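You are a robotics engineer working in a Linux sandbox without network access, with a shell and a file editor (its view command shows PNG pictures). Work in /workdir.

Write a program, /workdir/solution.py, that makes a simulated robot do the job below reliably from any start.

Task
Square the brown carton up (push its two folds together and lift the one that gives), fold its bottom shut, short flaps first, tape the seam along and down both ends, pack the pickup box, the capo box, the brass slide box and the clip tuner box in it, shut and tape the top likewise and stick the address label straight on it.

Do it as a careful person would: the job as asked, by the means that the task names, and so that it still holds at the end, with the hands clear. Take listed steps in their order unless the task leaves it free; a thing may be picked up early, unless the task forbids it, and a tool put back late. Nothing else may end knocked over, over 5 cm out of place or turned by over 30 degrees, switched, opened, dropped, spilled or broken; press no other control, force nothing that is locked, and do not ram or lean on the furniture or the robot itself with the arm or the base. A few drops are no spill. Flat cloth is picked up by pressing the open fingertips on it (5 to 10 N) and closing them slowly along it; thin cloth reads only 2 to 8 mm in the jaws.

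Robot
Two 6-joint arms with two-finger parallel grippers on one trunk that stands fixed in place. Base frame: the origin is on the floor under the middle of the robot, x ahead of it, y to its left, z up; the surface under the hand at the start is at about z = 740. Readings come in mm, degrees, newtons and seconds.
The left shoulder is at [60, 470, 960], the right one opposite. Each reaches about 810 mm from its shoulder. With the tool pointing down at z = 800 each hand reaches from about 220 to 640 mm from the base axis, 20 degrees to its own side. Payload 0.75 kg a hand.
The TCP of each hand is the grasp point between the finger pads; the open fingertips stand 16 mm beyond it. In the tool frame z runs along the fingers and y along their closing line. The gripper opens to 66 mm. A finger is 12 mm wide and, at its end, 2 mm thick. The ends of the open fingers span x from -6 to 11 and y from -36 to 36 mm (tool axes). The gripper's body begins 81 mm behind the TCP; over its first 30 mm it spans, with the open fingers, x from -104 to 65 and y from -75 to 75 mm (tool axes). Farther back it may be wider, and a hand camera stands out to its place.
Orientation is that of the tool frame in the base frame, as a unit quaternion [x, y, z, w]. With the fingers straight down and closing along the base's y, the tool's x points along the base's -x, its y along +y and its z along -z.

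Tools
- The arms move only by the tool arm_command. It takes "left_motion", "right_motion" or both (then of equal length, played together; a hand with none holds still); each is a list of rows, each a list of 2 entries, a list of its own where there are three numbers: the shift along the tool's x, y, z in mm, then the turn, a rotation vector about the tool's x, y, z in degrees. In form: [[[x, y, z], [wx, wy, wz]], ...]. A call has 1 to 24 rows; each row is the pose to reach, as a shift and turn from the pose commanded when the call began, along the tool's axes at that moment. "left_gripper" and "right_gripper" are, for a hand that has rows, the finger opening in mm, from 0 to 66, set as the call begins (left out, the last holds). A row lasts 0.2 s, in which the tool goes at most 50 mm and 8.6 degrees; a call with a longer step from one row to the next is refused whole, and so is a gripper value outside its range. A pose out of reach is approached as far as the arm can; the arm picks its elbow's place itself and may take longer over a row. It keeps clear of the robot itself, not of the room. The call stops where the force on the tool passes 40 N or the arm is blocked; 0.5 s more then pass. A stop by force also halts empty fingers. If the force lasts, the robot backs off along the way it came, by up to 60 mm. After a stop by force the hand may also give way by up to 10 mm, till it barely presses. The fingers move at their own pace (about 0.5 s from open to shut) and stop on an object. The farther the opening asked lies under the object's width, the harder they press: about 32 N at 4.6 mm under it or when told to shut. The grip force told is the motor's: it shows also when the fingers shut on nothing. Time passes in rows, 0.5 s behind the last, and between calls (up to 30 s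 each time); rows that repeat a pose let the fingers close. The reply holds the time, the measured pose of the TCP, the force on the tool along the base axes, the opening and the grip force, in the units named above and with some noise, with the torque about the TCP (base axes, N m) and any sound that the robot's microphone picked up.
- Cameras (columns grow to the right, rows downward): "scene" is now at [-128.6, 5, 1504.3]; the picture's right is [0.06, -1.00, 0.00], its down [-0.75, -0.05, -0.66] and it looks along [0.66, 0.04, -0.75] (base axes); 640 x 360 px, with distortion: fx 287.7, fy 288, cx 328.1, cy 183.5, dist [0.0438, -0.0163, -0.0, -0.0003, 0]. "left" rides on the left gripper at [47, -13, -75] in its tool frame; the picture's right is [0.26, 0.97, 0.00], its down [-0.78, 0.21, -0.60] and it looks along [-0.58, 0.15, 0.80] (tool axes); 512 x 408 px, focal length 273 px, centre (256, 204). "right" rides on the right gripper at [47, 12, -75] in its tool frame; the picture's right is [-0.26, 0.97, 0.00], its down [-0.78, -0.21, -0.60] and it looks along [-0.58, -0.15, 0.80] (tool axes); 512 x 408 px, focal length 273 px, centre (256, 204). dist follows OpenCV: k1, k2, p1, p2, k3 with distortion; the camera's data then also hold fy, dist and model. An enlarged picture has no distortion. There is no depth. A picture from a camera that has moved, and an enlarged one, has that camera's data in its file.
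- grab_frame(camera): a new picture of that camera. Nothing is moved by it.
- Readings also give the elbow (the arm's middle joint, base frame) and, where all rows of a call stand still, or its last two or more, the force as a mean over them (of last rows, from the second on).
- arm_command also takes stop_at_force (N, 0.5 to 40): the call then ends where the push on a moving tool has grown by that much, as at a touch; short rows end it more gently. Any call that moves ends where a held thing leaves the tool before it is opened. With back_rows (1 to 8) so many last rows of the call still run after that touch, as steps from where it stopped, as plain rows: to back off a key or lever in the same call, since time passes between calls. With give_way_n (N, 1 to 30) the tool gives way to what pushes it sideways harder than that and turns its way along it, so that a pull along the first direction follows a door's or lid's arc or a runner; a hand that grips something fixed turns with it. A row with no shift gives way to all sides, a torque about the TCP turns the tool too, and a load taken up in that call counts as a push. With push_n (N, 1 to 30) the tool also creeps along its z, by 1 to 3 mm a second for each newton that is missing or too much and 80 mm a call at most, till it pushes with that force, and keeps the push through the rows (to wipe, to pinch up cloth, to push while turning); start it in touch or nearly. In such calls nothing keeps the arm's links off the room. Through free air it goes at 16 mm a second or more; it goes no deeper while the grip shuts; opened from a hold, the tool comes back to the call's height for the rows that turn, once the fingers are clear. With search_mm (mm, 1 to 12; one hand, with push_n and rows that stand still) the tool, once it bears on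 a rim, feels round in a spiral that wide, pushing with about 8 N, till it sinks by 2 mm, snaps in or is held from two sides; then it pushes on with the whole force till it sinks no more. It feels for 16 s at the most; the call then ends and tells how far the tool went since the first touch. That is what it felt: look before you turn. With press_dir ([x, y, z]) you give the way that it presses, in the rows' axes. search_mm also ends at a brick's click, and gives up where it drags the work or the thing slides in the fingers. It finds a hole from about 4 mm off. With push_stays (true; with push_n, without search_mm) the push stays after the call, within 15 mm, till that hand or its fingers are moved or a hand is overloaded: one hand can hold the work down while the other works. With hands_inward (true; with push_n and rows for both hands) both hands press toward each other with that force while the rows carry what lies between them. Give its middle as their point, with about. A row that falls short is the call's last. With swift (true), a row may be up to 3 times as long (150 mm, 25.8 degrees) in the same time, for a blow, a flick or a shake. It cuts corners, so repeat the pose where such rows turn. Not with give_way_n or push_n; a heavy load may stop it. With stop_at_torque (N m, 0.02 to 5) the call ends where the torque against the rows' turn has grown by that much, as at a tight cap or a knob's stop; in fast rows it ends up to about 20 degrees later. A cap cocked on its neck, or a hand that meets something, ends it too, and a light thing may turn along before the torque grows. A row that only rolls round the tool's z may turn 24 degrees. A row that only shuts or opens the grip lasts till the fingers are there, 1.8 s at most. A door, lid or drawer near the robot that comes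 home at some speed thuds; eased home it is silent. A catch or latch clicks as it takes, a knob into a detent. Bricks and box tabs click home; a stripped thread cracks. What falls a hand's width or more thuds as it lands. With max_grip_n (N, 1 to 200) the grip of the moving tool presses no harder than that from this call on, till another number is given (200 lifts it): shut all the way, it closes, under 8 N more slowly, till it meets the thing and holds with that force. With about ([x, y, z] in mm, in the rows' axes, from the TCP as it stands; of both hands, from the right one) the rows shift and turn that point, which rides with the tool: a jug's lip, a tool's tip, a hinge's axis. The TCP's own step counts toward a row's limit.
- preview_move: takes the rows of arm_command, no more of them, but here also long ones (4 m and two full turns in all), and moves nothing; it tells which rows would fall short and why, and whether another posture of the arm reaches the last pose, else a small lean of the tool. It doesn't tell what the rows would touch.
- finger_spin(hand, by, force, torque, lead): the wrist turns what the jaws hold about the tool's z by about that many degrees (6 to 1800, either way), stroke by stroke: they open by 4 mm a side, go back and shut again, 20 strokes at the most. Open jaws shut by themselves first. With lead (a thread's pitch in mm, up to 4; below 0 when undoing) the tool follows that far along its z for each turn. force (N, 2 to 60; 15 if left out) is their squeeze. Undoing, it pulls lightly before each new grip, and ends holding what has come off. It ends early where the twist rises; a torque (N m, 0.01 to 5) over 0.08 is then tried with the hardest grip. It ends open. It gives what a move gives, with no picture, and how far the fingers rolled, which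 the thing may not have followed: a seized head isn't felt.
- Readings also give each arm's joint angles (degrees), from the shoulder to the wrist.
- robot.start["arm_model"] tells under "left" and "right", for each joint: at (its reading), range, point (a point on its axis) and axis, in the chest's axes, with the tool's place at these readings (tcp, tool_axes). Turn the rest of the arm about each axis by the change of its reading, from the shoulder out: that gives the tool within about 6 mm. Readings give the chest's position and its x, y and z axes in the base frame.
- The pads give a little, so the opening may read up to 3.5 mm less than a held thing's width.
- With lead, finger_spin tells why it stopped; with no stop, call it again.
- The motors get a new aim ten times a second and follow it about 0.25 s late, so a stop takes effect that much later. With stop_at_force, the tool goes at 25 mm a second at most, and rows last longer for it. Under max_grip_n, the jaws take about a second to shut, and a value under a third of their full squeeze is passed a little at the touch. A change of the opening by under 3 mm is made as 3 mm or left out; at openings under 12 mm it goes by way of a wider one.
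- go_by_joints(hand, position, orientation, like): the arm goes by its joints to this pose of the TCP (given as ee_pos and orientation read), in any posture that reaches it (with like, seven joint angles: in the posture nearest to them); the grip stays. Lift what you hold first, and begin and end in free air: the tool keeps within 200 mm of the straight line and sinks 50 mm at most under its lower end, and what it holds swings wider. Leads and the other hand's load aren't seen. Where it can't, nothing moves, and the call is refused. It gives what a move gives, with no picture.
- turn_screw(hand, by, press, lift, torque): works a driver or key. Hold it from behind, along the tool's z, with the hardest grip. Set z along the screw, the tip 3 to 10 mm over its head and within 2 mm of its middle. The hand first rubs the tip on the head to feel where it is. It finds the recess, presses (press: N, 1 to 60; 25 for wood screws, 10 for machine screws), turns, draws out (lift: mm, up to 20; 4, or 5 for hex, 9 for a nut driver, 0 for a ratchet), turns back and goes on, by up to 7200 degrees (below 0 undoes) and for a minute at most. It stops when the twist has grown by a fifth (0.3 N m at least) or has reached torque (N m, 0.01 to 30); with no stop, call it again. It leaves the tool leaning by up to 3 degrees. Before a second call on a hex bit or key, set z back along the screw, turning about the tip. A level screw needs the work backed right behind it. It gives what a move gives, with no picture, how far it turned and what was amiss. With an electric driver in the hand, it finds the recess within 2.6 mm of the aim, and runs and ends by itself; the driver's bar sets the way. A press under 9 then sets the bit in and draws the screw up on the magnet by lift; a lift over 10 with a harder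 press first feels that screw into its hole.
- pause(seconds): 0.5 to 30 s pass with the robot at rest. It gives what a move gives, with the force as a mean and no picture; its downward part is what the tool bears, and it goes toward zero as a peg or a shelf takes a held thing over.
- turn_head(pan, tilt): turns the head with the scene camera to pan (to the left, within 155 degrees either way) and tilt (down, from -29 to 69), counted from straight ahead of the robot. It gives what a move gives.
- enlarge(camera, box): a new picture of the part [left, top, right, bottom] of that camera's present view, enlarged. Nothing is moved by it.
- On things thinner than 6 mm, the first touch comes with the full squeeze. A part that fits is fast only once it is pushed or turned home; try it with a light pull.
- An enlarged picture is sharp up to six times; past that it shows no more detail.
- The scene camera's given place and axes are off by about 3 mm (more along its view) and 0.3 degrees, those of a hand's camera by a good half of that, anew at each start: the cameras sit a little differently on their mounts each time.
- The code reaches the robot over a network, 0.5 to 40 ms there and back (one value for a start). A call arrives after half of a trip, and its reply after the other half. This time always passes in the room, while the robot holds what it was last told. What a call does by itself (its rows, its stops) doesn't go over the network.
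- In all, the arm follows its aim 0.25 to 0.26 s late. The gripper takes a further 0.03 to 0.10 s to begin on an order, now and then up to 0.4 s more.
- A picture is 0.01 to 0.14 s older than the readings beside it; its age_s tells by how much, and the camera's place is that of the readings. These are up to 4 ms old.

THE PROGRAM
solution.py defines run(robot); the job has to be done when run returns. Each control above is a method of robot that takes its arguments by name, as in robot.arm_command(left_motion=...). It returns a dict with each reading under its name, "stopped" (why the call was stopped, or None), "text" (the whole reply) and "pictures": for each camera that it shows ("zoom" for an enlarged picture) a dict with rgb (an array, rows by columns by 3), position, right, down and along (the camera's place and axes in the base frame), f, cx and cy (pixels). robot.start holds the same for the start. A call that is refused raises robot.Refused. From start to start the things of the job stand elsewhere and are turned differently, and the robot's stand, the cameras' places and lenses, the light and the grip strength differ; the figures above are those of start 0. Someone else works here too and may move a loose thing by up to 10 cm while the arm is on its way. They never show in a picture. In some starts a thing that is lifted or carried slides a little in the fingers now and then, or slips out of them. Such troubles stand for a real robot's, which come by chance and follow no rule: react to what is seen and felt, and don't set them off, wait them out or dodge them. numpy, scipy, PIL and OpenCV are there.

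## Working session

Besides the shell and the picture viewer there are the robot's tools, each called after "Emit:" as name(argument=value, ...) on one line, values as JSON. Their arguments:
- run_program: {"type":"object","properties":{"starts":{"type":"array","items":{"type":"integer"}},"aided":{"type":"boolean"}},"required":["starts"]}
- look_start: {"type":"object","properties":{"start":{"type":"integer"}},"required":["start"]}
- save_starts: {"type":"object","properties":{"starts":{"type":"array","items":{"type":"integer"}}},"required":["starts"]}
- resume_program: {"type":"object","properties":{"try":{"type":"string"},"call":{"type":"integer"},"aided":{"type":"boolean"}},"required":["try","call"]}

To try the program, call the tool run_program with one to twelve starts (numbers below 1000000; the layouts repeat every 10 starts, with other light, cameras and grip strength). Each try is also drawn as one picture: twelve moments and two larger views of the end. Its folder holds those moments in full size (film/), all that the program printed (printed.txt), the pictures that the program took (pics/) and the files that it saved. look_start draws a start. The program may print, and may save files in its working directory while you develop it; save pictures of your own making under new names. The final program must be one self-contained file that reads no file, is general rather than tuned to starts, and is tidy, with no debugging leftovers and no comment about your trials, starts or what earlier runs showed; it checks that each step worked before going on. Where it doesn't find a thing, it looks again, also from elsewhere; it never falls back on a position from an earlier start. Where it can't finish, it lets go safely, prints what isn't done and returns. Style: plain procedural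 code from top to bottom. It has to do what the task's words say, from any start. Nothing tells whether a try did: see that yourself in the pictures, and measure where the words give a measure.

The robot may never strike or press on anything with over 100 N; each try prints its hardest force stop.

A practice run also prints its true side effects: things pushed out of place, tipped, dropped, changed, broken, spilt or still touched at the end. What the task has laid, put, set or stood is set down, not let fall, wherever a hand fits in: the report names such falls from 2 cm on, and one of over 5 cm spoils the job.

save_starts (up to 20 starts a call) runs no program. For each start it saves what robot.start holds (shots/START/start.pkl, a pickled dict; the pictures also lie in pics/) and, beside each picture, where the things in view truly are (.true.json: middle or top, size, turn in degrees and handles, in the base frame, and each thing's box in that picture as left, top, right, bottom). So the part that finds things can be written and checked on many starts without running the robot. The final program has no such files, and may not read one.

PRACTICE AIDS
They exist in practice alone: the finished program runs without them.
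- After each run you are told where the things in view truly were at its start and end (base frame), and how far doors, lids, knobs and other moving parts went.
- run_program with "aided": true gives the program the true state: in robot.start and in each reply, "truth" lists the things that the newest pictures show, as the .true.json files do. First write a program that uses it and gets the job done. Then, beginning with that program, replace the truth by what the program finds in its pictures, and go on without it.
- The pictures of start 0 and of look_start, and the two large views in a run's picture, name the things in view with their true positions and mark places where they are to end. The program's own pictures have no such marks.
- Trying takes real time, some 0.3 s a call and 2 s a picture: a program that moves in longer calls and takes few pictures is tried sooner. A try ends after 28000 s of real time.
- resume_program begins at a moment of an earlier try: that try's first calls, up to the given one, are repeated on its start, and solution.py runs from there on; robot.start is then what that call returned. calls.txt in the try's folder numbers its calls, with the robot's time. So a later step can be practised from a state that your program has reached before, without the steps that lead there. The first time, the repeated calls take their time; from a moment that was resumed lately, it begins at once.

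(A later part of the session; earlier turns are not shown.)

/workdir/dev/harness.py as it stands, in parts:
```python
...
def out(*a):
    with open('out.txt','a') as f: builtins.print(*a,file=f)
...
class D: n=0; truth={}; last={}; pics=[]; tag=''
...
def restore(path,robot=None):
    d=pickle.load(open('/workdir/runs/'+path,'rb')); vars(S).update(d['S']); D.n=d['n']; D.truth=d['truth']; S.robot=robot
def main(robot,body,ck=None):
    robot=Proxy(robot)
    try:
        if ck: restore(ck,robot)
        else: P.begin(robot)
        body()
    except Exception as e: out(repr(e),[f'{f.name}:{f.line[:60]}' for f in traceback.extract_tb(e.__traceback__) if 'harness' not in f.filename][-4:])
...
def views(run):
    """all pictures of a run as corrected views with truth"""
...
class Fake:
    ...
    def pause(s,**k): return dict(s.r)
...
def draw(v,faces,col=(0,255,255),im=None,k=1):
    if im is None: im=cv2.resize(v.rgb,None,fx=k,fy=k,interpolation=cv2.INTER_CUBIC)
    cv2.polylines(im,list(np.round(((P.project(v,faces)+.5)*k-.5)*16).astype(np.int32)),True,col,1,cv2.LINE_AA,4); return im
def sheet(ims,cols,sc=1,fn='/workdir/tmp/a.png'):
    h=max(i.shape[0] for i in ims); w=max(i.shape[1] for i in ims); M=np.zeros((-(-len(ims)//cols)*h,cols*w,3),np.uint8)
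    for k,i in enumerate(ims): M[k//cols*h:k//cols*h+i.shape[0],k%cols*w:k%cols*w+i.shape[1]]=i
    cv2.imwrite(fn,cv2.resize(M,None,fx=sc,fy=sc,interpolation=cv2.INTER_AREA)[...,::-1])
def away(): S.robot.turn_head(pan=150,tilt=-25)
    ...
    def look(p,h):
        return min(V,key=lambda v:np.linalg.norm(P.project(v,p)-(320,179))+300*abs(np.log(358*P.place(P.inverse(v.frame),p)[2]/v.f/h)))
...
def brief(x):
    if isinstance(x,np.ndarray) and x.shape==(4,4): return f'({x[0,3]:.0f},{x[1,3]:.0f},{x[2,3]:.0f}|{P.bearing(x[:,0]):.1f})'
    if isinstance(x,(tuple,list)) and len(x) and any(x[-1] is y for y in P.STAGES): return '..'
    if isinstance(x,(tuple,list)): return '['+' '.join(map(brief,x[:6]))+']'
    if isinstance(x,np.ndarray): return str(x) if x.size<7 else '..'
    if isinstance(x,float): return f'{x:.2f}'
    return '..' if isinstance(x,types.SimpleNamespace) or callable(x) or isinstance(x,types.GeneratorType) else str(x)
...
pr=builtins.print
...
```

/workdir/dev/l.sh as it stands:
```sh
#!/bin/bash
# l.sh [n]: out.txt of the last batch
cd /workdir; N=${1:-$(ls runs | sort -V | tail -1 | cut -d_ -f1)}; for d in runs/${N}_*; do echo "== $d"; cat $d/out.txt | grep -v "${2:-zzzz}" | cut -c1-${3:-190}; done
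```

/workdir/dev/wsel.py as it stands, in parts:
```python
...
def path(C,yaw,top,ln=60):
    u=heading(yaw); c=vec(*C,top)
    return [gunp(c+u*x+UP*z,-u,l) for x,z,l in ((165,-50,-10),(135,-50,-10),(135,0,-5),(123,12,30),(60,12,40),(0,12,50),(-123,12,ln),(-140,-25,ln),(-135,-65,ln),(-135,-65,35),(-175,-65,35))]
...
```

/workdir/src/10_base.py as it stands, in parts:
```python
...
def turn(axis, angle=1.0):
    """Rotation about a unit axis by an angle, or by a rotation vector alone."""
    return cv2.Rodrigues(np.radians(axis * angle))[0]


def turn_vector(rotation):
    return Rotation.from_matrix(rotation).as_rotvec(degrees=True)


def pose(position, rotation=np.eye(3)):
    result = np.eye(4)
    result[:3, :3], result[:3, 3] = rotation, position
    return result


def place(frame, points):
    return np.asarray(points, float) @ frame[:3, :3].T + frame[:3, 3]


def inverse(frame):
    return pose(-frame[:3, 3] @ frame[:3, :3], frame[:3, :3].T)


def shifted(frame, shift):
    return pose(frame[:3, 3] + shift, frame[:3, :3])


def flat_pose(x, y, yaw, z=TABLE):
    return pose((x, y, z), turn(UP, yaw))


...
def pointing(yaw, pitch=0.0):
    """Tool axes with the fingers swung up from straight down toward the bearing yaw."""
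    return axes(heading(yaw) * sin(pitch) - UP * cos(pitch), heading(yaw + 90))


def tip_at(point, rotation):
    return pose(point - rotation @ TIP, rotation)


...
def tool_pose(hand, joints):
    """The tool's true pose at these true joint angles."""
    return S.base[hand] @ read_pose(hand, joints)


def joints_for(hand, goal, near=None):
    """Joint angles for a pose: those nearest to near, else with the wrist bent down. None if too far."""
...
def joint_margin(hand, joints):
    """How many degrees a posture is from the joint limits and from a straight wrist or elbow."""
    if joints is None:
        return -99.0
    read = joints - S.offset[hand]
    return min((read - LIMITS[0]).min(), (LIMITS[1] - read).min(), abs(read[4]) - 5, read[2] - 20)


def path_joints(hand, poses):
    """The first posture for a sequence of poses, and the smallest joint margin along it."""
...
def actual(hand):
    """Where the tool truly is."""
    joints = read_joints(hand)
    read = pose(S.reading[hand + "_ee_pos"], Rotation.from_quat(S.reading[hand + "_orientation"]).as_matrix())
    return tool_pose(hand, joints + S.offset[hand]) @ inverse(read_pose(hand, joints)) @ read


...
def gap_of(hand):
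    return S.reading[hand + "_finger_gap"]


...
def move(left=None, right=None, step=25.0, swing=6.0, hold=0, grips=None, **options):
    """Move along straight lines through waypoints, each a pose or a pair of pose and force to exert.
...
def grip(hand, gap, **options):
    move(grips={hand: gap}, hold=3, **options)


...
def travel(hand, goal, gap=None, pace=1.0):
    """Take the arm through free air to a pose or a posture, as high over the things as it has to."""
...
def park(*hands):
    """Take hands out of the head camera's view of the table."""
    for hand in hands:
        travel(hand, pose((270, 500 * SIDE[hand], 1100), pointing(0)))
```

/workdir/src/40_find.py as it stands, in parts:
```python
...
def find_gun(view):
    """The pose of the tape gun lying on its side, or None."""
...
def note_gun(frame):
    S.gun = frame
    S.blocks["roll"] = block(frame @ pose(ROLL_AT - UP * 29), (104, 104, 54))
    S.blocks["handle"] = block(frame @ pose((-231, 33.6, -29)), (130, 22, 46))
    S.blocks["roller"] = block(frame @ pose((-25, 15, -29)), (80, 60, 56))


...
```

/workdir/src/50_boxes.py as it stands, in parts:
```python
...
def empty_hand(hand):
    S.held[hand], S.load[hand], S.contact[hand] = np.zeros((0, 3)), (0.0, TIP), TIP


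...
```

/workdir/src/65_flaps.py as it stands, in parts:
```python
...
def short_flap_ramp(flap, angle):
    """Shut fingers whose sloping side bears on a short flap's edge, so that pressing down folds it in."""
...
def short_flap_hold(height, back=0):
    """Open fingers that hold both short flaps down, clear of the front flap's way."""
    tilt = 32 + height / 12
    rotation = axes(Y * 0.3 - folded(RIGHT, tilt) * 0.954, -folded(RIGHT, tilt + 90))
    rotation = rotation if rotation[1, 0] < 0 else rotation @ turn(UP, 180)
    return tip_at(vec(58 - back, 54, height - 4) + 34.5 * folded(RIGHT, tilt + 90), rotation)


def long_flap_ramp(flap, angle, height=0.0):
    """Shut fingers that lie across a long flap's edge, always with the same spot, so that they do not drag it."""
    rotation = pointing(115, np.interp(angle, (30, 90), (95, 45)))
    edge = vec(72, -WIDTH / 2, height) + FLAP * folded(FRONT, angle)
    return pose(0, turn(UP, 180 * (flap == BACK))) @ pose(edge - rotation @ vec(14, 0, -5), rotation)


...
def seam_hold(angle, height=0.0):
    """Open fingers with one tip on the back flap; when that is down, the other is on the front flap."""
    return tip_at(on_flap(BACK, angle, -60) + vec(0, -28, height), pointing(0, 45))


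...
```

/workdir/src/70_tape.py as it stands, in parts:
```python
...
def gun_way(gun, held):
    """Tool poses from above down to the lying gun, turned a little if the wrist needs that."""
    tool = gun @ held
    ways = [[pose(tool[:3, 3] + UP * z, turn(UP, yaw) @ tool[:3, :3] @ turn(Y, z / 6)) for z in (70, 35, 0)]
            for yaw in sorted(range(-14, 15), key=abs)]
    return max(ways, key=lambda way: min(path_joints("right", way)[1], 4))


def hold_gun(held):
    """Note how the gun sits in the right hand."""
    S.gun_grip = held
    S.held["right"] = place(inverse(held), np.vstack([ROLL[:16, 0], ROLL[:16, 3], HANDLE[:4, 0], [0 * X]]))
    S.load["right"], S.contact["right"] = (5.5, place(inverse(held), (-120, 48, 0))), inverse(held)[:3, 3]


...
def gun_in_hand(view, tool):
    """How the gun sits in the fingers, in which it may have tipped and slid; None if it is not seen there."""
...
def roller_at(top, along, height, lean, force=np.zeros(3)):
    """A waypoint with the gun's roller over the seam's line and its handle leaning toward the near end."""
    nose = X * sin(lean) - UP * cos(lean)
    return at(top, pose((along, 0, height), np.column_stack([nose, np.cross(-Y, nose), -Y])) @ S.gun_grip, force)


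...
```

```bash
cd /workdir && cat runs/084_start100/out.txt | tail -20; ls runs/084_start100/*.pkl; cat > tmp/t4.py <<'E'
import sys; sys.path.insert(0,'/workdir/dev')
from harness import *
from prog import *
restore('075_start100/ck_165_fold_long_flaps.pkl'); del S.blocks['carton']
for tip in (0,12,-12):
 hold_gun(GUN_GRIP@pose((0,0,0),turn(Y,tip)) if tip==0 else pose((-193,33,-5),GUN_GRIP[:3,:3]@turn(Y,tip)))
 pr('tip',tip)
 for z in (927,840):
  for x,y,yaw in ((410,-70,-38),(423,-63,-40),(440,-70,-38),(440,-100,-38),(390,-90,-38),(410,-70,-30),(440,-70,-46),(410,-100,-50),(410,-100,-30)):
    top=flat_pose(x,y,yaw,z); res=[]
    for a in ((168,50,0),(168,40,-10),(160,-55,-10),(135,0,-10),(123,14,30),(80,14,30),(20,14,45),(-45,14,55),(-123,14,58),(-135,-55,60),(-135,-55,20),(-185,-55,40),(-185,70,40)):
        q=joints_for('right',roller_at(top,*a)[0]); res.append(f'{joint_margin("right",q):.0f}')
    pr(z,x,y,yaw,*res)
E
python3 tmp/t4.py
```

```text
[168] see_standing 187 .. -> [(432,-65,927|-38.9) [64.  0. 62.  0.]]
   T  | [373.0, -129.0, 876.0] -39.0 90
[182] see_standing 187 .. -> [(424,-62,927|-37.7) [88.  0. 88. 44.]]
   T fbf=44 | [367.0, -128.0, 876.0] -38.0 90
[192] see_standing 187 .. -> [(423,-63,927|-40.3) [86. 44. 84. 40.]]
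   T fbf=39 | [368.0, -128.0, 876.0] -40.0 90
[198] hold_shut (423,-63,927|-40.3) -> None
CKPT shut_flaps187 198 t=465.0
[205] take_gun -> None
[206] see_standing 187 .. -> ..
   T lbf=90 fbf=90 lw=90 bbf=90 rbf=90 | [368.0, -128.0, 876.0] -40.0 90
[210] gun_in_hand .. (599,-207,1163|-134.2) -> (-193,33,-5|1.2)
Failed('the right hand cannot reach far enough') ["body:try: steps(('shut_flaps',187),('tape_seam',187)); peek(h=330", 'tape_seam:move(right=roller_at(top, END + 45, 40, -10))', 'move:need(joints is not None, f"the {hand} hand cannot reach far ', 'need:raise Failed(what)']
runs/084_start100/ck_167_see_standing.pkl
runs/084_start100/ck_181_see_standing.pkl
runs/084_start100/ck_191_see_standing.pkl
runs/084_start100/ck_192_hold_shut.pkl
runs/084_start100/ck_198_take_gun.pkl
runs/084_start100/ck_205_see_standing.pkl
runs/084_start100/ck_210_gun_in_hand.pkl
runs/084_start100/ck_shut_flaps187.pkl
runs/084_start100/views.pkl
tip 0
927 410 -70 -38 35 27 46 46 35 38 51 48 36 29 45 37 14
927 423 -63 -40 32 25 45 44 36 40 53 44 30 24 47 33 -99
927 440 -70 -38 21 7 39 34 34 37 48 47 36 29 43 38 15
927 440 -100 -38 26 13 41 38 32 34 46 53 42 36 40 44 32
927 390 -90 -38 44 38 50 54 34 37 52 52 40 33 45 41 26
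927 410 -70 -30 17 -99 35 30 31 32 42 56 47 40 37 48 41
927 440 -70 -46 37 33 46 49 40 44 51 37 11 14 48 19 -99
927 410 -100 -50 52 53 41 47 42 47 55 40 16 15 51 23 -99
927 410 -100 -30 23 -99 39 34 29 30 40 55 53 45 35 54 51
840 410 -70 -38 45 45 41 44 22 26 45 42 31 22 35 33 38
840 423 -63 -40 45 44 40 43 24 28 47 39 27 18 37 29 30
840 440 -70 -38 45 36 37 42 21 24 42 42 31 22 33 33 38
840 440 -100 -38 48 39 38 44 18 21 40 47 37 27 31 38 45
840 390 -90 -38 44 50 40 43 21 26 46 46 35 25 36 36 42
840 410 -70 -30 43 31 34 40 16 18 36 50 41 31 27 42 50
840 440 -70 -46 41 48 35 39 28 33 47 33 18 9 42 21 5
840 410 -100 -50 37 43 31 34 31 36 51 36 20 10 46 22 12
840 410 -100 -30 46 35 36 42 13 16 34 52 46 35 25 47 56
tip 12
927 410 -70 -38 -99 -99 32 22 53 53 51 38 12 17 49 20 -99
927 423 -63 -40 -99 -99 29 19 49 48 46 32 -99 -99 43 -99 -99
927 440 -70 -38 -99 -99 14 -99 47 47 49 38 13 18 47 20 -99
927 440 -100 -38 -99 -99 20 7 52 54 55 45 32 27 54 35 -99
927 390 -90 -38 20 6 42 35 53 57 53 41 25 23 54 31 -99
927 410 -70 -30 -99 -99 4 -99 50 52 57 49 38 32 55 41 10
927 440 -70 -46 -99 -99 36 26 46 44 37 14 -99 -99 33 -99 -99
927 410 -100 -50 35 32 54 48 58 55 43 22 -99 -99 41 -99 -99
927 410 -100 -30 -99 -99 14 -99 48 50 56 52 41 38 52 47 29
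840 410 -70 -38 37 27 37 42 41 44 48 35 21 12 47 25 5
840 423 -63 -40 34 25 36 40 43 46 44 31 14 5 43 19 -99
840 440 -70 -38 23 5 30 32 41 44 46 35 21 13 45 25 5
840 440 -100 -38 29 13 32 36 38 41 52 40 29 20 45 32 28
840 390 -90 -38 47 39 43 47 39 43 52 39 26 17 49 29 21
840 410 -70 -30 21 -99 28 28 35 38 50 44 34 25 42 37 39
840 440 -70 -46 39 32 39 44 47 50 40 24 -99 -99 38 -99 -99
840 410 -100 -50 54 53 44 50 48 52 44 27 -99 -99 42 -99 -99
840 410 -100 -30 27 3 30 33 33 35 48 49 40 30 39 42 46
tip -12
927 410 -70 -38 45 43 40 43 17 20 38 52 42 34 33 42 36
927 423 -63 -40 44 42 39 41 18 22 39 49 38 30 34 38 27
927 440 -70 -38 38 31 43 46 16 19 34 49 42 34 30 42 36
927 440 -100 -38 41 34 44 48 14 16 32 48 48 40 28 48 48
927 390 -90 -38 45 51 41 43 16 20 39 55 45 37 34 46 43
927 410 -70 -30 35 24 41 44 14 15 27 44 52 44 23 48 55
927 440 -70 -46 40 46 34 37 22 27 44 43 30 23 39 31 -99
927 410 -100 -50 36 42 31 33 25 31 50 46 31 24 44 32 8
927 410 -100 -30 39 28 42 47 14 13 25 44 55 48 22 48 55
840 410 -70 -38 34 42 35 35 6 12 36 46 36 26 29 36 44
840 423 -63 -40 32 40 33 33 8 14 37 42 32 22 30 32 39
840 440 -70 -38 36 42 37 37 4 9 32 45 36 26 25 36 44
840 440 -100 -38 39 44 39 40 0 6 31 48 41 30 24 41 50
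840 390 -90 -38 34 42 36 36 6 13 38 49 39 28 31 39 47
840 410 -70 -30 42 39 36 43 -1 2 28 45 44 34 21 44 49
840 440 -70 -46 28 35 28 28 14 20 41 38 25 16 34 26 31
840 410 -100 -50 24 32 27 25 19 26 47 40 27 17 40 27 33
840 410 -100 -30 45 41 37 44 1 -1 27 45 49 38 20 46 49
```

```bash
cd /workdir && cat > tmp/t4.py <<'E'
import sys; sys.path.insert(0,'/workdir/dev')
from harness import *
from prog import *
for n in range(100,110):
    restore(f'063_start{n}/ck_cal.pkl')
    V=[v for v in views(f'063_start{n}') if v.kind=='zoom'][-4:]
    S.gun=None; g=next(x for x in map(find_gun,V) if x is not None); l=next(x for x in map(find_label,V) if x is not None)
    import json
    pr(n,'gun',brief(g),'roll',place(g,ROLL_AT)[:2],'hend',place(g,(-295,33,0))[:2],'label',brief(l),'leaf',brief(S.leaflet))
restore('075_start100/ck_165_fold_long_flaps.pkl'); del S.blocks['carton']
hold_gun(pose((-193,33,-5),GUN_GRIP[:3,:3]@turn(Y,12)))
def m(top):
    return [joint_margin('right',joints_for('right',roller_at(top,*a)[0])) for a in ((165,0,10),(160,-55,0),(135,0,0),(123,14,30),(20,14,45),(-123,14,50),(-135,-55,50),(-135,-55,20),(-170,-55,35))]
for x in (390,410,430,450):
  for y in (-70,-90,-110,-130):
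    pr(x,y,*[f'{yaw}:'+'/'.join(f'{min(m(flat_pose(x,y,yaw,z))):.0f}' for z in (927,840)) for yaw in (-26,-32,-38,-44,-50,-56)])
E
python3 tmp/t4.py
```

```text
100 gun (664,-487,769|4.2) roll [ 554.2 -435.5] hend [ 367.6 -475.1] label (461,447,815|-13.9) leaf (656,-86,740|-2.4)
101 gun (530,-458,769|-7.5) roll [ 432.1 -385.4] hend [ 241.3 -386.6] label (401,475,815|23.7) leaf (609,44,740|2.2)
102 gun (666,-561,769|-4.7) roll [ 565.6 -493.3] hend [ 375.1 -503.8] label (565,327,815|22.7) leaf (637,-120,740|-17.2)
103 gun (610,-385,769|9.3) roll [ 495.8 -344.2] hend [ 313.4 -400.3] label (469,439,815|-0.9) leaf (705,75,740|0.2)
104 gun (651,-401,769|20.9) roll [ 530.6 -383.4] hend [ 363.4 -475.2] label (557,417,815|-30.4) leaf (632,48,740|-2.4)
105 gun (666,-390,769|8.2) roll [ 552.5 -347.1] hend [ 369.2 -399.8] label (526,439,815|-0.3) leaf (760,71,740|-0.1)
106 gun (669,-403,769|1.7) roll [ 561.7 -347.5] hend [ 373.5 -379.2] label (441,472,815|15.6) leaf (660,51,740|-8.9)
107 gun (562,-384,769|10.6) roll [ 447.2 -345.4] hend [ 266.2 -405.7] label (426,434,815|0.5) leaf (661,59,740|-0.3)
108 gun (514,-377,769|10.7) roll [ 398.4 -338.8] hend [ 217.5 -399.4] label (378,438,815|-0.8) leaf (612,72,740|0.0)
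109 gun (673,-375,769|25.4) roll [ 552.  -367.2] hend [ 392.5 -471.9] label (573,398,815|-0.3) leaf (698,99,740|-2.9)
390 -70 -26:21/33 -32:32/31 -38:17/23 -44:-99/11 -50:-99/-99 -56:-99/-99
390 -90 -26:26/32 -32:36/35 -38:29/27 -44:-99/18 -50:-99/-99 -56:-99/-99
390 -110 -26:30/30 -32:39/33 -38:35/31 -44:19/23 -50:-99/13 -56:-99/-99
390 -130 -26:33/29 -32:41/32 -38:36/35 -44:30/28 -50:5/19 -56:-99/-99
410 -70 -26:6/33 -32:23/31 -38:17/23 -44:-99/11 -50:-99/-99 -56:-99/-99
410 -90 -26:14/32 -32:27/35 -38:30/27 -44:-99/18 -50:-99/-99 -56:-99/-99
410 -110 -26:20/30 -32:31/33 -38:37/31 -44:20/23 -50:-99/13 -56:-99/-99
410 -130 -26:24/29 -32:34/31 -38:39/35 -44:31/28 -50:4/19 -56:-99/-99
430 -70 -26:-99/28 -32:10/31 -38:17/23 -44:-99/11 -50:-99/-99 -56:-99/-99
430 -90 -26:-99/31 -32:17/35 -38:29/28 -44:-99/18 -50:-99/-99 -56:-99/-99
430 -110 -26:4/30 -32:21/33 -38:32/32 -44:19/23 -50:-99/12 -56:-99/-99
430 -130 -26:11/29 -32:25/31 -38:35/35 -44:31/28 -50:2/19 -56:-99/-99
450 -70 -26:-99/16 -32:-99/29 -38:12/23 -44:-99/9 -50:-99/-99 -56:-99/-99
450 -90 -26:-99/22 -32:-99/33 -38:18/27 -44:-99/18 -50:-99/-99 -56:-99/-99
450 -110 -26:-99/26 -32:7/33 -38:23/31 -44:18/23 -50:-99/12 -56:-99/-99
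450 -130 -26:-99/30 -32:13/32 -38:26/35 -44:30/28 -50:-99/18 -56:-99/-99
```

```bash
cd /workdir && cat > tmp/t5.py <<'E'
import sys; sys.path.insert(0,'/workdir/dev')
from harness import *
from prog import *
restore('075_start100/ck_165_fold_long_flaps.pkl'); del S.blocks['carton']
hold_gun(pose((-193,33,-5),GUN_GRIP[:3,:3]@turn(Y,12)))
def pm(h,top,L): return path_joints(h,[top@x for x in L])[1]
def m(top):
    r={}
    r['tape']=path_joints('right',[roller_at(top,*a)[0] for a in ((165,0,10),(160,-55,0),(135,0,0),(123,14,30),(20,14,45),(-123,14,50),(-135,-55,50),(-135,-55,20),(-170,-55,35))])[1]
    for f in (RIGHT,LEFT): r['s%d'%f]=pm('right',top,[shifted(short_flap_ramp(f,0),vec(0,-40,70))]+[short_flap_ramp(f,a) for a in range(0,121,10)]+[shifted(short_flap_ramp(f,120),vec(0,-50,160))])
    r['hold']=pm('left',top,[short_flap_hold(*w) for w in ((160,60),(105,25),(70,5),(35,0),(0,0))])
    for f,h in ((FRONT,'right'),(BACK,'left')): r['l%d'%f]=pm(h,top,[long_flap_ramp(f,0,45)]+[long_flap_ramp(f,a) for a in range(0,94,10)])
    r['seam']=pm('left',top,[seam_hold(30,55),seam_hold(30),seam_hold(90)])
    r['anch']=pm('left',top,[tip_at(vec(35,55,z),pointing(-40,52)) for z in (45,0)])
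    return r
for x in (400,430,450):
  for y in (-70,-90,-110):
   for yaw in (-34,-40):
    a,b=m(flat_pose(x,y,yaw,927)),m(flat_pose(x,y,yaw,840))
    pr(x,y,yaw,*[f'{k}:{a[k]:.0f}/{b[k]:.0f}' for k in a])
E
python3 tmp/t5.py; for n in 0 1 2 3 4 5 6 7 8 9; do python3 - <<E
import pickle,glob
f=glob.glob('/workdir/runs/06[5-9]_start10$n/ck_look_around.pkl')+glob.glob('/workdir/runs/07*_start10$n/ck_*.pkl')
import sys; sys.path.insert(0,'/workdir/dev')
from harness import *
if f: restore(f[0].split('runs/')[1]); pr($n,S.table_edge)
E
done
```

```text
400 -70 -34 tape:31/29 s0:40/28 s2:37/24 hold:18/13 l3:35/21 l1:39/28 seam:30/22 anch:25/19
400 -70 -40 tape:5/20 s0:38/25 s2:38/25 hold:20/15 l3:30/16 l1:37/26 seam:24/16 anch:32/24
400 -90 -34 tape:35/32 s0:39/25 s2:35/21 hold:6/7 l3:35/21 l1:37/27 seam:32/24 anch:25/19
400 -90 -40 tape:22/25 s0:37/24 s2:36/23 hold:12/9 l3:31/16 l1:35/24 seam:26/18 anch:29/22
400 -110 -34 tape:38/35 s0:37/23 s2:33/19 hold:-99/-99 l3:36/21 l1:33/25 seam:34/26 anch:26/19
400 -110 -40 tape:33/29 s0:36/23 s2:34/20 hold:-99/-99 l3:31/16 l1:32/22 seam:28/20 anch:26/19
430 -70 -34 tape:16/29 s0:39/30 s2:39/26 hold:10/8 l3:38/25 l1:36/25 seam:29/21 anch:29/22
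430 -70 -40 tape:5/20 s0:40/29 s2:40/27 hold:14/10 l3:33/20 l1:33/22 seam:23/14 anch:27/20
430 -90 -34 tape:21/33 s0:40/27 s2:37/24 hold:-99/-99 l3:38/25 l1:33/24 seam:31/23 anch:28/20
430 -90 -40 tape:23/25 s0:40/27 s2:38/25 hold:-99/2 l3:34/20 l1:31/21 seam:25/16 anch:24/17
430 -110 -34 tape:25/34 s0:38/25 s2:35/22 hold:-99/-99 l3:39/25 l1:29/22 seam:34/25 anch:24/17
430 -110 -40 tape:33/29 s0:39/26 s2:36/23 hold:-99/-99 l3:34/20 l1:27/19 seam:28/19 anch:20/14
450 -70 -34 tape:-99/29 s0:35/29 s2:38/28 hold:-99/4 l3:38/28 l1:33/23 seam:28/20 anch:28/20
450 -70 -40 tape:4/20 s0:37/30 s2:39/29 hold:-99/6 l3:35/22 l1:30/20 seam:23/13 anch:23/17
450 -90 -34 tape:6/33 s0:38/29 s2:38/26 hold:-99/-99 l3:39/28 l1:30/22 seam:31/22 anch:24/17
450 -90 -40 tape:22/25 s0:40/30 s2:39/26 hold:-99/-99 l3:36/22 l1:28/18 seam:25/16 anch:20/13
450 -110 -34 tape:13/34 s0:38/26 s2:37/24 hold:-99/-99 l3:41/28 l1:26/20 seam:34/25 anch:21/14
450 -110 -40 tape:27/29 s0:41/28 s2:37/24 hold:-99/-99 l3:36/23 l1:24/16 seam:28/18 anch:12/10
0 300
1 236
2 248
3 248
5 300
8 236
```

```bash
cd /workdir && cat >> tmp/t5.py <<'E'
pr()
for x,y,yaw in ((430,-95,-38),(440,-105,-38),(410,-95,-38)):
  for z in (927,840):
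    top=flat_pose(x,y,yaw,z)
    for w in ((160,60),(105,25),(105,60),(70,5),(35,0),(0,0)):
        q=joints_for('left',top@short_flap_hold(*w)); pr(x,y,z,w,q,round(joint_margin('left',q)))
E
python3 tmp/t5.py | tail -36 | head -24; sed -n '/def pad/,/^def [a-oq-z]/p' dev/lib.py | head -30; cat dev/exp_flip.py dev/exp_label.py
```

```text
430 -95 927 (160, 60) [ 64.2  35.4  48.2 -38.5  66.5 129.5] 28
430 -95 927 (105, 25) [ 62.1  49.1  31.3 -34.1  71.4 123.4] 12
430 -95 927 (105, 60) [ 63.7  37.4  52.6 -37.   64.4 130.8] 32
430 -95 927 (70, 5) None -99
430 -95 927 (35, 0) None -99
430 -95 927 (0, 0) None -99
430 -95 840 (160, 60) [ 64.1  36.1  63.7 -44.7  54.3 141.8] 31
430 -95 840 (105, 25) [ 62.1  48.5  49.1 -39.   57.5 134.7] 21
430 -95 840 (105, 60) [ 63.6  40.3  64.4 -42.7  53.1 141.7] 30
430 -95 840 (70, 5) [ 61.   58.4  35.2 -35.1  62.1 128.9] 11
430 -95 840 (35, 0) [ 60.5  65.5  26.3 -32.6  65.5 125.7] 4
430 -95 840 (0, 0) None -99
440 -105 927 (160, 60) [ 63.7  40.   40.  -37.4  69.  126.8] 20
440 -105 927 (105, 25) None -99
440 -105 927 (105, 60) [ 63.2  41.6  45.3 -36.   66.7 128.3] 26
440 -105 927 (70, 5) None -99
440 -105 927 (35, 0) None -99
440 -105 927 (0, 0) None -99
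440 -105 840 (160, 60) [ 63.6  39.4  57.9 -43.3  55.8 139.3] 30
440 -105 840 (105, 25) [ 61.7  53.   40.4 -37.3  60.5 131.3] 17
440 -105 840 (105, 60) [ 63.1  43.5  58.5 -41.3  54.8 139. ] 26
440 -105 840 (70, 5) None -99
440 -105 840 (35, 0) None -99
440 -105 840 (0, 0) None -99
def pads(C,u,a,out,F,al0=35,half=123):
    al=al0*np.cos(np.radians(a))-10*abs(np.sin(np.radians(a)))
    d=Rot.from_rotvec(u*np.radians(a)).apply(-up); w={}
    for h,s in (('left',1),('right',-1)):
        z=s*u*np.cos(np.radians(al))+d*np.sin(np.radians(al)); x=unit(d-z*(d@z)); R=np.column_stack([x,np.cross(z,x),z])
        w[h]=tip(C-s*u*(half+out+3),R)
        if F: w[h]=lean(h,w[h],s*u*F)
    return w
def frame(z,y): z=unit(z); y=unit(y-z*(y@z)); return np.column_stack([np.cross(y,z),y,z])
def padp(C,yaw,a,al,h,half=124,F=0):
    u=hz(yaw); s=1 if h=='left' else -1; d=rotv(u,a)@-up
    z=s*u*np.cos(np.radians(al))+d*np.sin(np.radians(al)); x=-unit(d-z*(d@z))
    P=tip(C-s*u*(half+3),np.column_stack([x,np.cross(z,x),z]))
    return lean(h,P,s*u*F+up*.6) if F else P
def padp(C,az,a,al,h,out=0,F=0):
    e=hz(az); s=1 if h=='left' else -1; d=rotv(e,a)@-up; side=rotv(e,a-180)@np.cross(up,e)
    z=s*e*np.cos(np.radians(al))+d*np.sin(np.radians(al)); x=-unit(d-z*(d@z))
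    P=tip(C-s*e*(128+out)-s*8.6*side,np.column_stack([x,np.cross(z,x),z]))
    return lean(h,P,s*e*F+up*.6) if F else P
import sys; sys.path.insert(0,'/workdir/dev')
from lib import *
def look(tag='',w=150):
    zoom(A(340,-60,900),w); gunrep(C,u,tag); flaps()
def run(robot):
    global C,u
    init(robot,'/workdir/runs/054_start0/ck_edge.pkl'); C,u=g.mem['C']; v=np.cross(up,u)
    off=A(7.2,-1.2,-3.7)-v*24
    def P(x,z,ln,F): p,R=gunp(C+u*x+up*z,-u,ln,F); return (p+off,R)
    move(right=P(-134,-25,70,3*u),step=5,turn=3,hold=1); look('F3')
    press('right',u,5,n=10); look('pressed')
    press('right',u,5,sh('right',-up*40),n=2,step=4); look('down')
    S=comp(g.cmd['right'],inv(g.mem['grip']))[0]
    for l in (45,35,25):
        r=move(right=gunp(S,-u,l),turn=3,hold=1)
        if 'snap' in r.get('heard',''): break
    move(right=[sh('right',-u*60),sh('right',-u*60+up*130)],step=15); sync('right'); move(right=sh('right',A(30,-250,20))); look('away')
    move(left=[sh('left',up*80),sh('left',up*130+A(-60,200,0))]); look()
    putgun(); look('',260); ckpt('taped')
    C,u,v=geo(); az=T('brown carton')['yaw']-36; C[2]=928-60
    w=lambda *a,**k:{h:padp(*a,h=h,**k) for h in H}
    for h in H:
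        P,Q=plan(h,[padp(C+up*100,az,180,-35,h,out=60)],flip=False); jmove(h,[ikp(h,A(300,330 if h=='left' else -400,1100),tool(0)),Q[0]],**{h[0]+'g':50})
    goto(**w(C,az,180,-35,out=45),step=15); look('',260); rep()
    off={h:g.cmd[h][0]-padp(C,az,180,-35,h,out=45)[0] for h in H}; print(off)
    def go(ws,**k): both([{h:(x[h][0]+off[h],x[h][1]) for h in H} for x in ws],**k)
    go([w(C,az,180,-35),w(C,az,180,-35,F=8)],step=6,hold=2); rep('sq'); look('',260)
    Cm=A(420,-30,950); go([w(C+up*60,az,180,-35,F=8)],step=10,hold=1); rep('up'); look('',260); C+=up*60
    go([w(C+(Cm-C)*t,az+(-85-az)*t,180,-35+20*t,F=8) for t in np.linspace(0,1,5)],step=15,turn=4); rep('yaw'); look('',260)
    for r in ((180,90),(90,0)): go([w(Cm,-85,a,15*np.cos(np.radians(a)),F=8) for a in np.linspace(*r,10)],step=15,turn=6); rep('roll'); look('',260)
    C1=A(440,-30,800); go([w(Cm+(C1-Cm)*t,-85,0,15+30*min(1,t*1.5),F=8) for t in np.linspace(0,1,8)],step=10,turn=4,hold=2); rep('down'); look('',260)
    go([w(C1,-85,0,45,out=40),w(C1+up*100,-85,0,45,out=80)],step=10); look('',260); ckpt('flipped')
import sys; sys.path.insert(0,'/workdir/dev')
from lib import *
def look(tag):
    zoom(L0,110); t=g.truth.get('address label'); d=t and A(*t['centre'])-L0; print('  L',tag,t and (A(d@u,d@v,d[2]),t['yaw'],t['tilt']),g.truth.get('brown carton',{}).get('centre'))
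def run(robot):
    global L0,u,v
    init(robot,'/workdir/runs/057_start0/ck_label.pkl')
    head(0,45); u=hz(-61); v=np.cross(up,u); L0=A(385,-75,928.5)
    R=frame(hz(-88)*np.cos(np.radians(23))-up*np.sin(np.radians(23)),up)
    P,Q=plan('left',[tip(L0-60*u+up*80,R),tip(L0-35*u+up*70,R)],flip=False)
    jmove('left',[Q[0]],step=3); goto(left=P[1],step=10); look('over')
    for x,z in ((-38,45),(-43,20),(-45,6)): goto(left=tip(L0+x*u+up*z,R),step=8,n=1); look(z)
    ckpt('laid')
    Rr=tool(75,20); o=reach('right',[tip(L0+38*u+up*30,Rr)],0)
    move(right=lean('right',tip(L0+38*u+o,Rr),-8*up),step=8,hold=2); look('pressed')
    move(lg=14,hold=3); look('open')
    move(left=sh('left',-hz(-88)*40),step=6,hold=1); look('out')
    move(left=sh('left',-hz(-88)*60+up*40),step=15); look('away')
    move(right=sh('right',-u*80),step=8,hold=1); look('wiped')
    move(right=[sh('right',up*50),sh('right',up*80-v*150)]); look('end')
```

```bash
cd /workdir && cat > tmp/t6.py <<'E'
import sys; sys.path.insert(0,'/workdir/dev')
from harness import *
from prog import *
restore('075_start100/ck_165_fold_long_flaps.pkl'); del S.blocks['carton']
R=pose(0,turn(UP,180))
for x,y,yaw in ((410,-100,-38),(430,-95,-38),(450,-110,-38),(450,-110,-32),(450,-110,-44)):
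  for z in (927,840):
    top=flat_pose(x,y,yaw,z)
    for fl in (np.eye(4),R):
        L=[top@R@short_flap_hold(*w)@fl for w in ((160,60),(105,25),(70,5),(35,0),(0,0))]
        pr(x,y,yaw,z,*[round(joint_margin('right',joints_for('right',t))) for t in L],joints_for('right',L[-1]))
E
python3 tmp/t6.py
```

```text
410 -100 -38 927 -99 1 9 11 12 [ 37.8  40.8  61.9  25.4 103.  160.9]
410 -100 -38 927 -99 1 9 16 21 [ 37.8  40.8  61.9  25.4 103.  -19.1]
410 -100 -38 840 1 14 16 17 17 [ 37.8  47.3  67.1  24.7  92.3 155.9]
410 -100 -38 840 1 14 21 24 22 [ 37.8  47.3  67.1  24.7  92.3 -24.1]
430 -95 -38 927 -99 -6 5 9 11 [ 37.   45.6  53.   25.5 107.  161.9]
430 -95 -38 927 -99 -6 5 11 17 [ 37.   45.6  53.   25.5 107.  -18.1]
430 -95 -38 840 -99 9 15 16 16 [ 37.   51.5  58.9  24.4  96.3 156.8]
430 -95 -38 840 -99 9 17 20 18 [ 37.   51.5  58.9  24.4  96.3 -23.2]
450 -110 -38 927 -99 -99 1 8 13 [ 34.5  47.8  48.9  24.7 109.8 160.4]
450 -110 -38 927 -99 -99 1 8 14 [ 34.5  47.8  48.9  24.7 109.8 -19.6]
450 -110 -38 840 -99 6 14 17 16 [ 34.5  53.3  55.3  23.4  98.8 155.4]
450 -110 -38 840 -99 6 14 18 16 [ 34.5  53.3  55.3  23.4  98.8 -24.6]
450 -110 -32 927 -99 -99 -7 3 10 [ 34.9  50.2  44.3  22.4 114.  155.8]
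450 -110 -32 927 -99 -99 -7 3 10 [ 34.9  50.2  44.3  22.4 114.  -24.2]
450 -110 -32 840 -99 -2 9 16 14 [ 34.9  55.3  51.4  20.9 102.6 151.1]
450 -110 -32 840 -99 -2 9 16 14 [ 34.9  55.3  51.4  20.9 102.6 -28.9]
450 -110 -44 927 -99 -3 4 7 8 [ 34.2  45.5  53.2  26.8 105.5 164.8]
450 -110 -44 927 -99 -3 7 13 18 [ 34.2  45.5  53.2  26.8 105.5 -15.2]
450 -110 -44 840 -3 11 12 13 14 [ 34.2  51.4  59.1  25.8  94.9 159.5]
450 -110 -44 840 -3 12 19 20 18 [ 34.2  51.4  59.1  25.8  94.9 -20.5]
```

```bash
cd /workdir && cat > solution.py <<'E'
import sys; sys.path.insert(0,'/workdir/dev')
from harness import *
from prog import *
def g(tag):
    look(place(actual('right'),0*X),500); t=D.last.get('tape gun',{}); c=vec(*t.get('centre',(0,0,0)))
    out(tag,S.reading['time_s'],t.get('tilt'),t.get('yaw'),'centre in tool',place(inverse(actual('right')),c),'gap',gap_of('right'))
def body():
    gun=find_gun(look(S.gun[:3,3],520)); note_gun(gun)
    for x,z in ((-188,0),(-178,0),(-178,-8)):
        held=pose((x,33.6,z),GUN_GRIP[:3,:3]); tool=gun_way(gun,held)[2]
        way=gun_way(gun,held); travel('right',way[0],66); move(right=way[1:],step=8,hold=1); grip('right',0); hold_gun(held); g('grip')
        for h in (10,25,50,80):
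            move(right=shifted(tool,UP*h),step=6); g(f'up{h}')
        S.robot.pause(seconds=10); g('wait')
        move(right=shifted(tool,UP*12),step=6); empty_hand('right'); move(right=tool,step=3,hold=1); g('down'); grip('right',66); move(right=way[1::-1]); park('right')
        gun=find_gun(look(S.gun[:3,3],520)); note_gun(gun); out(brief(gun))
    away()
def run(robot): main(robot,body,'084_start100/ck_shut_flaps187.pkl')
E
```

```text
(no output)
```

Emit:
resume_program(try="084_start100", call=198, aided=true)

```text
start 100: the program ran to its end; ended at 604 s after 71 calls; force stops 0; side effects: parcel back bottom is still touched; parcel front bottom is still touched; picture: runs/085_start100/film.png
truly, at the start (base frame, mm): brown carton middle [452.0, 88.0, 742.0], turned -81.0 degrees; pickup box middle [623.0, 274.0, 758.0], turned -42.0 degrees; brown carton inside top [408.0, 81.0, 828.0], turned -81.0 degrees; capo box middle [549.0, -303.0, 753.0], turned 36.0 degrees; brass slide box middle [365.0, 306.0, 757.0], turned -17.0 degrees; clip tuner box middle [388.0, -270.0, 755.0], turned 7.0 degrees; address label middle [459.0, 448.0, 815.0], turned -105.0 degrees; brown carton back bottom flap middle [385.0, -94.0, 752.0], turned to 0.0 degrees (shut 90.0, open 0.0); label feeder middle [484.0, 441.0, 777.0], turned -105.0 degrees; brown carton back wall middle [477.0, -80.0, 752.0], turned to 178.0 degrees (shut 90.0, open 0.0); brown carton front bottom flap middle [359.0, 74.0, 742.0], turned to 0.0 degrees (shut 90.0, open 0.0); brown carton left bottom flap middle [358.0, 109.0, 749.0], turned to 0.0 degrees (shut 90.0, open 0.0); brown carton left wall middle [447.0, 123.0, 749.0], turned to 2.0 degrees (shut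 90.0, open 0.0); brown carton back top flap middle [570.0, -66.0, 752.0], turned to 0.0 degrees (shut 90.0, open 0.0); brown carton left top flap middle [536.0, 136.0, 749.0], turned to 0.0 degrees (shut 90.0, open 0.0); brown carton front top flap middle [545.0, 102.0, 742.0], turned to 0.0 degrees (shut 90.0, open 0.0)
truly, at the end (base frame, mm): brown carton middle [368.0, -128.0, 876.0], turned -40.0 degrees; brown carton inside top [424.0, -61.0, 921.0], turned -40.0 degrees; capo box middle [549.0, -303.0, 753.0], turned 36.0 degrees; brass slide box middle [355.0, 382.0, 757.0], turned -180.0 degrees; clip tuner box middle [388.0, -270.0, 755.0], turned 7.0 degrees; address label middle [459.0, 448.0, 815.0], turned -105.0 degrees; brown carton left bottom flap middle [364.0, -11.0, 923.0], turned to 90.0 degrees (shut 90.0, open 0.0); brown carton front bottom flap middle [396.0, -95.0, 927.0], turned to 90.3 degrees (shut 90.0, open 0.0); brown carton left wall middle [331.0, 17.0, 876.0], turned to 89.7 degrees (shut 90.0, open 0.0); brown carton back bottom flap middle [453.0, -28.0, 927.0], turned to 90.3 degrees (shut 90.0, open 0.0); brown carton back wall middle [480.0, 5.0, 876.0], turned to 90.3 degrees (shut 90.0, open 0.0); brown carton right bottom flap middle [485.0, -112.0, 923.0], turned to 90.0 degrees (shut 90.0, open 0.0); brown carton front top flap middle [368.0, -128.0, 783.0], turned to 0.0 degrees (shut 90.0, open 0.0); brown carton right wall middle [518.0, -139.0, 876.0], turned to 89.7 degrees (shut 90.0, open 0.0); brown carton right top flap middle [518.0, -140.0, 787.0], turned to 0.0 degrees (shut 90.0, open 0.0); carton leaflet middle [753.0, -104.0, 873.0], turned -92.0 degrees
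truly, parts that move: brown carton back bottom flap turns from 90 (shut) to 0 (open) degrees: 0 at the start, -1.4 to 90.3 on the way, 90.3 at the end; brown carton back wall turns from 90 (shut) to 0 (open) degrees: 178 at the start, 90 to 178 on the way, 90.3 at the end; brown carton front bottom flap turns from 90 (shut) to 0 (open) degrees: 0 at the start, 0 to 90.3 on the way, 90.3 at the end; brown carton left bottom flap turns from 90 (shut) to 0 (open) degrees: 0 at the start, 0 to 97.7 on the way, 90 at the end; brown carton left wall turns from 90 (shut) to 0 (open) degrees: 2 at the start, 2 to 90 on the way, 89.7 at the end; brown carton back top flap turns from 90 (shut) to 0 (open) degrees: 0 at the start, -2.8 to 4.1 on the way, 1.9 at the end; brown carton left top flap turns from 90 (shut) to 0 (open) degrees: 0 at the start, 0 to 0 on the way, -0 at the end; brown carton front top flap turns from 90 (shut) to 0 (open) degrees: 0 at the start, -2.5 to 4.1 on the way, 0 at the end
```

```bash
cd /workdir && dev/l.sh
```

```text
== runs/085_start100
grip 478.6 None None centre in tool [-826.7 -509.5  291.5] gap 21.8
up10 479.5 None None centre in tool [-844.4 -505.6  283.8] gap 21.8
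up25 480.7 None None centre in tool [-852.3 -503.8  301.9] gap 21.8
up50 482.2 None None centre in tool [-869.7 -506.9  315.9] gap 21.8
up80 484.0 None None centre in tool [-887.3 -503.7  346.4] gap 21.8
wait 484.0 None None centre in tool [-887.3 -503.7  346.4] gap 21.8
down 499.2 None None centre in tool [-826.5 -511.4  289.4] gap 21.8
(663,-481,769|5.2)
grip 523.8 None None centre in tool [-830.6 -512.4  288. ] gap 21.8
up10 524.8 None None centre in tool [-842.1 -510.4  293.1] gap 21.8
up25 525.9 None None centre in tool [-854.8 -511.1  297.3] gap 21.8
up50 527.5 None None centre in tool [-872.5 -507.1  315.9] gap 21.8
up80 529.0 None None centre in tool [-893.1 -508.4  338.3] gap 21.8
wait 529.0 None None centre in tool [-893.1 -508.4  338.3] gap 21.8
down 544.3 None None centre in tool [-827.8 -517.3  286.3] gap 21.8
(665,-472,769|7.1)
grip 569.2 None None centre in tool [-823.4 -513.3  284.9] gap 21.8
up10 570.2 None None centre in tool [-835.3 -516.6  283.8] gap 21.8
up25 571.3 None None centre in tool [-839.8 -518.7  301.3] gap 21.8
up50 572.9 None None centre in tool [-858.9 -516.5  317.1] gap 21.8
up80 574.4 None None centre in tool [-880.5 -515.2  339.7] gap 21.8
wait 574.4 None None centre in tool [-880.5 -515.2  339.7] gap 21.8
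down 589.4 None None centre in tool [-819.2 -520.1  283.6] gap 21.8
(666,-466,769|8.0)
```

```bash
cd /workdir && cat > tmp/t7.py <<'E'
import sys; sys.path.insert(0,'/workdir/dev')
from harness import *
from prog import *
restore('084_start100/ck_shut_flaps187.pkl')
V=[v for v in views('085_start100') if v.kind=='zoom']
pr([k for k in V[1].truth]); ims=[]
for v in V[1:]:
    T=tool_pose('right',v.joints['right']); h=gun_in_hand(v,T)
    if h is not None:
        d=inverse(GUN_GRIP)@h; pr(v.n,round(T[2,3]),h[:3,3],turn_vector(d[:3,:3])); ims.append(draw(v,place(T@inverse(h),np.vstack([ROLL,HANDLE])))[:,200:])
    else: pr(v.n,None)
sheet(ims[:8],4,.7)
E
python3 tmp/t7.py
```

```text
['brown carton', 'pickup box', 'inside', 'capo box', 'brass slide box', 'clip tuner box', 'address label', 'left bottom flap', 'red tape gun', 'front bottom flap', 'left wall', 'back bottom flap', 'back wall', 'right bottom flap', 'left top flap', 'front top flap']
204 769 [-187.2   33.5    0.1] [ 0.4  0.3 -0.2]
206 779 [-190.1   33.3   -3.4] [0.1 4.2 0.6]
208 794 [-188.3   33.8   -3.3] [0.  8.6 0.7]
210 819 [-189.6   33.3   -4. ] [-0.1 12.2  1. ]
212 849 [-188.9   33.5   -3. ] [-0.4 12.5  0.6]
214 849 [-190.9   33.9   -6. ] [-0.5 11.7  0.7]
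217 769 [-187.6   33.2    0.8] [-0.2  0.3  0.5]
222 None
227 769 [-177.4   33.1   -1. ] [0.3 0.6 0.5]
229 779 [-179.2   33.1   -2.6] [0.3 1.4 0.3]
231 794 [-178.5   33.4   -3.6] [0.2 1.1 0.5]
233 819 [-178.8   33.3   -1.5] [0.5 0.7 0.6]
235 849 [-179.6   33.6   -3.1] [0.3 1.1 0.3]
237 849 [-181.5   33.8   -6.3] [0.3 0.1 0.6]
240 769 [-179.5   33.9    2.2] [-0.4  0.7  0.3]
245 None
250 761 [-176.3   34.2   -6.6] [ 0.1  0.5 -0.4]
252 771 [-177.7   34.5  -11.3] [-0.2  3.  -0.2]
254 786 [-178.2   34.3   -9.8] [-0.3  7.5  0.3]
256 811 [-176.3   34.3  -10.2] [-0.   7.9  0. ]
258 841 [-177.9   34.4  -11.1] [-0.1  7.9  0.2]
260 841 [-179.6   34.1  -14.8] [-0.1  7.3  0.1]
263 761 [-179.3   33.8   -5. ] [-0.2  0.7  0.2]
268 None
```

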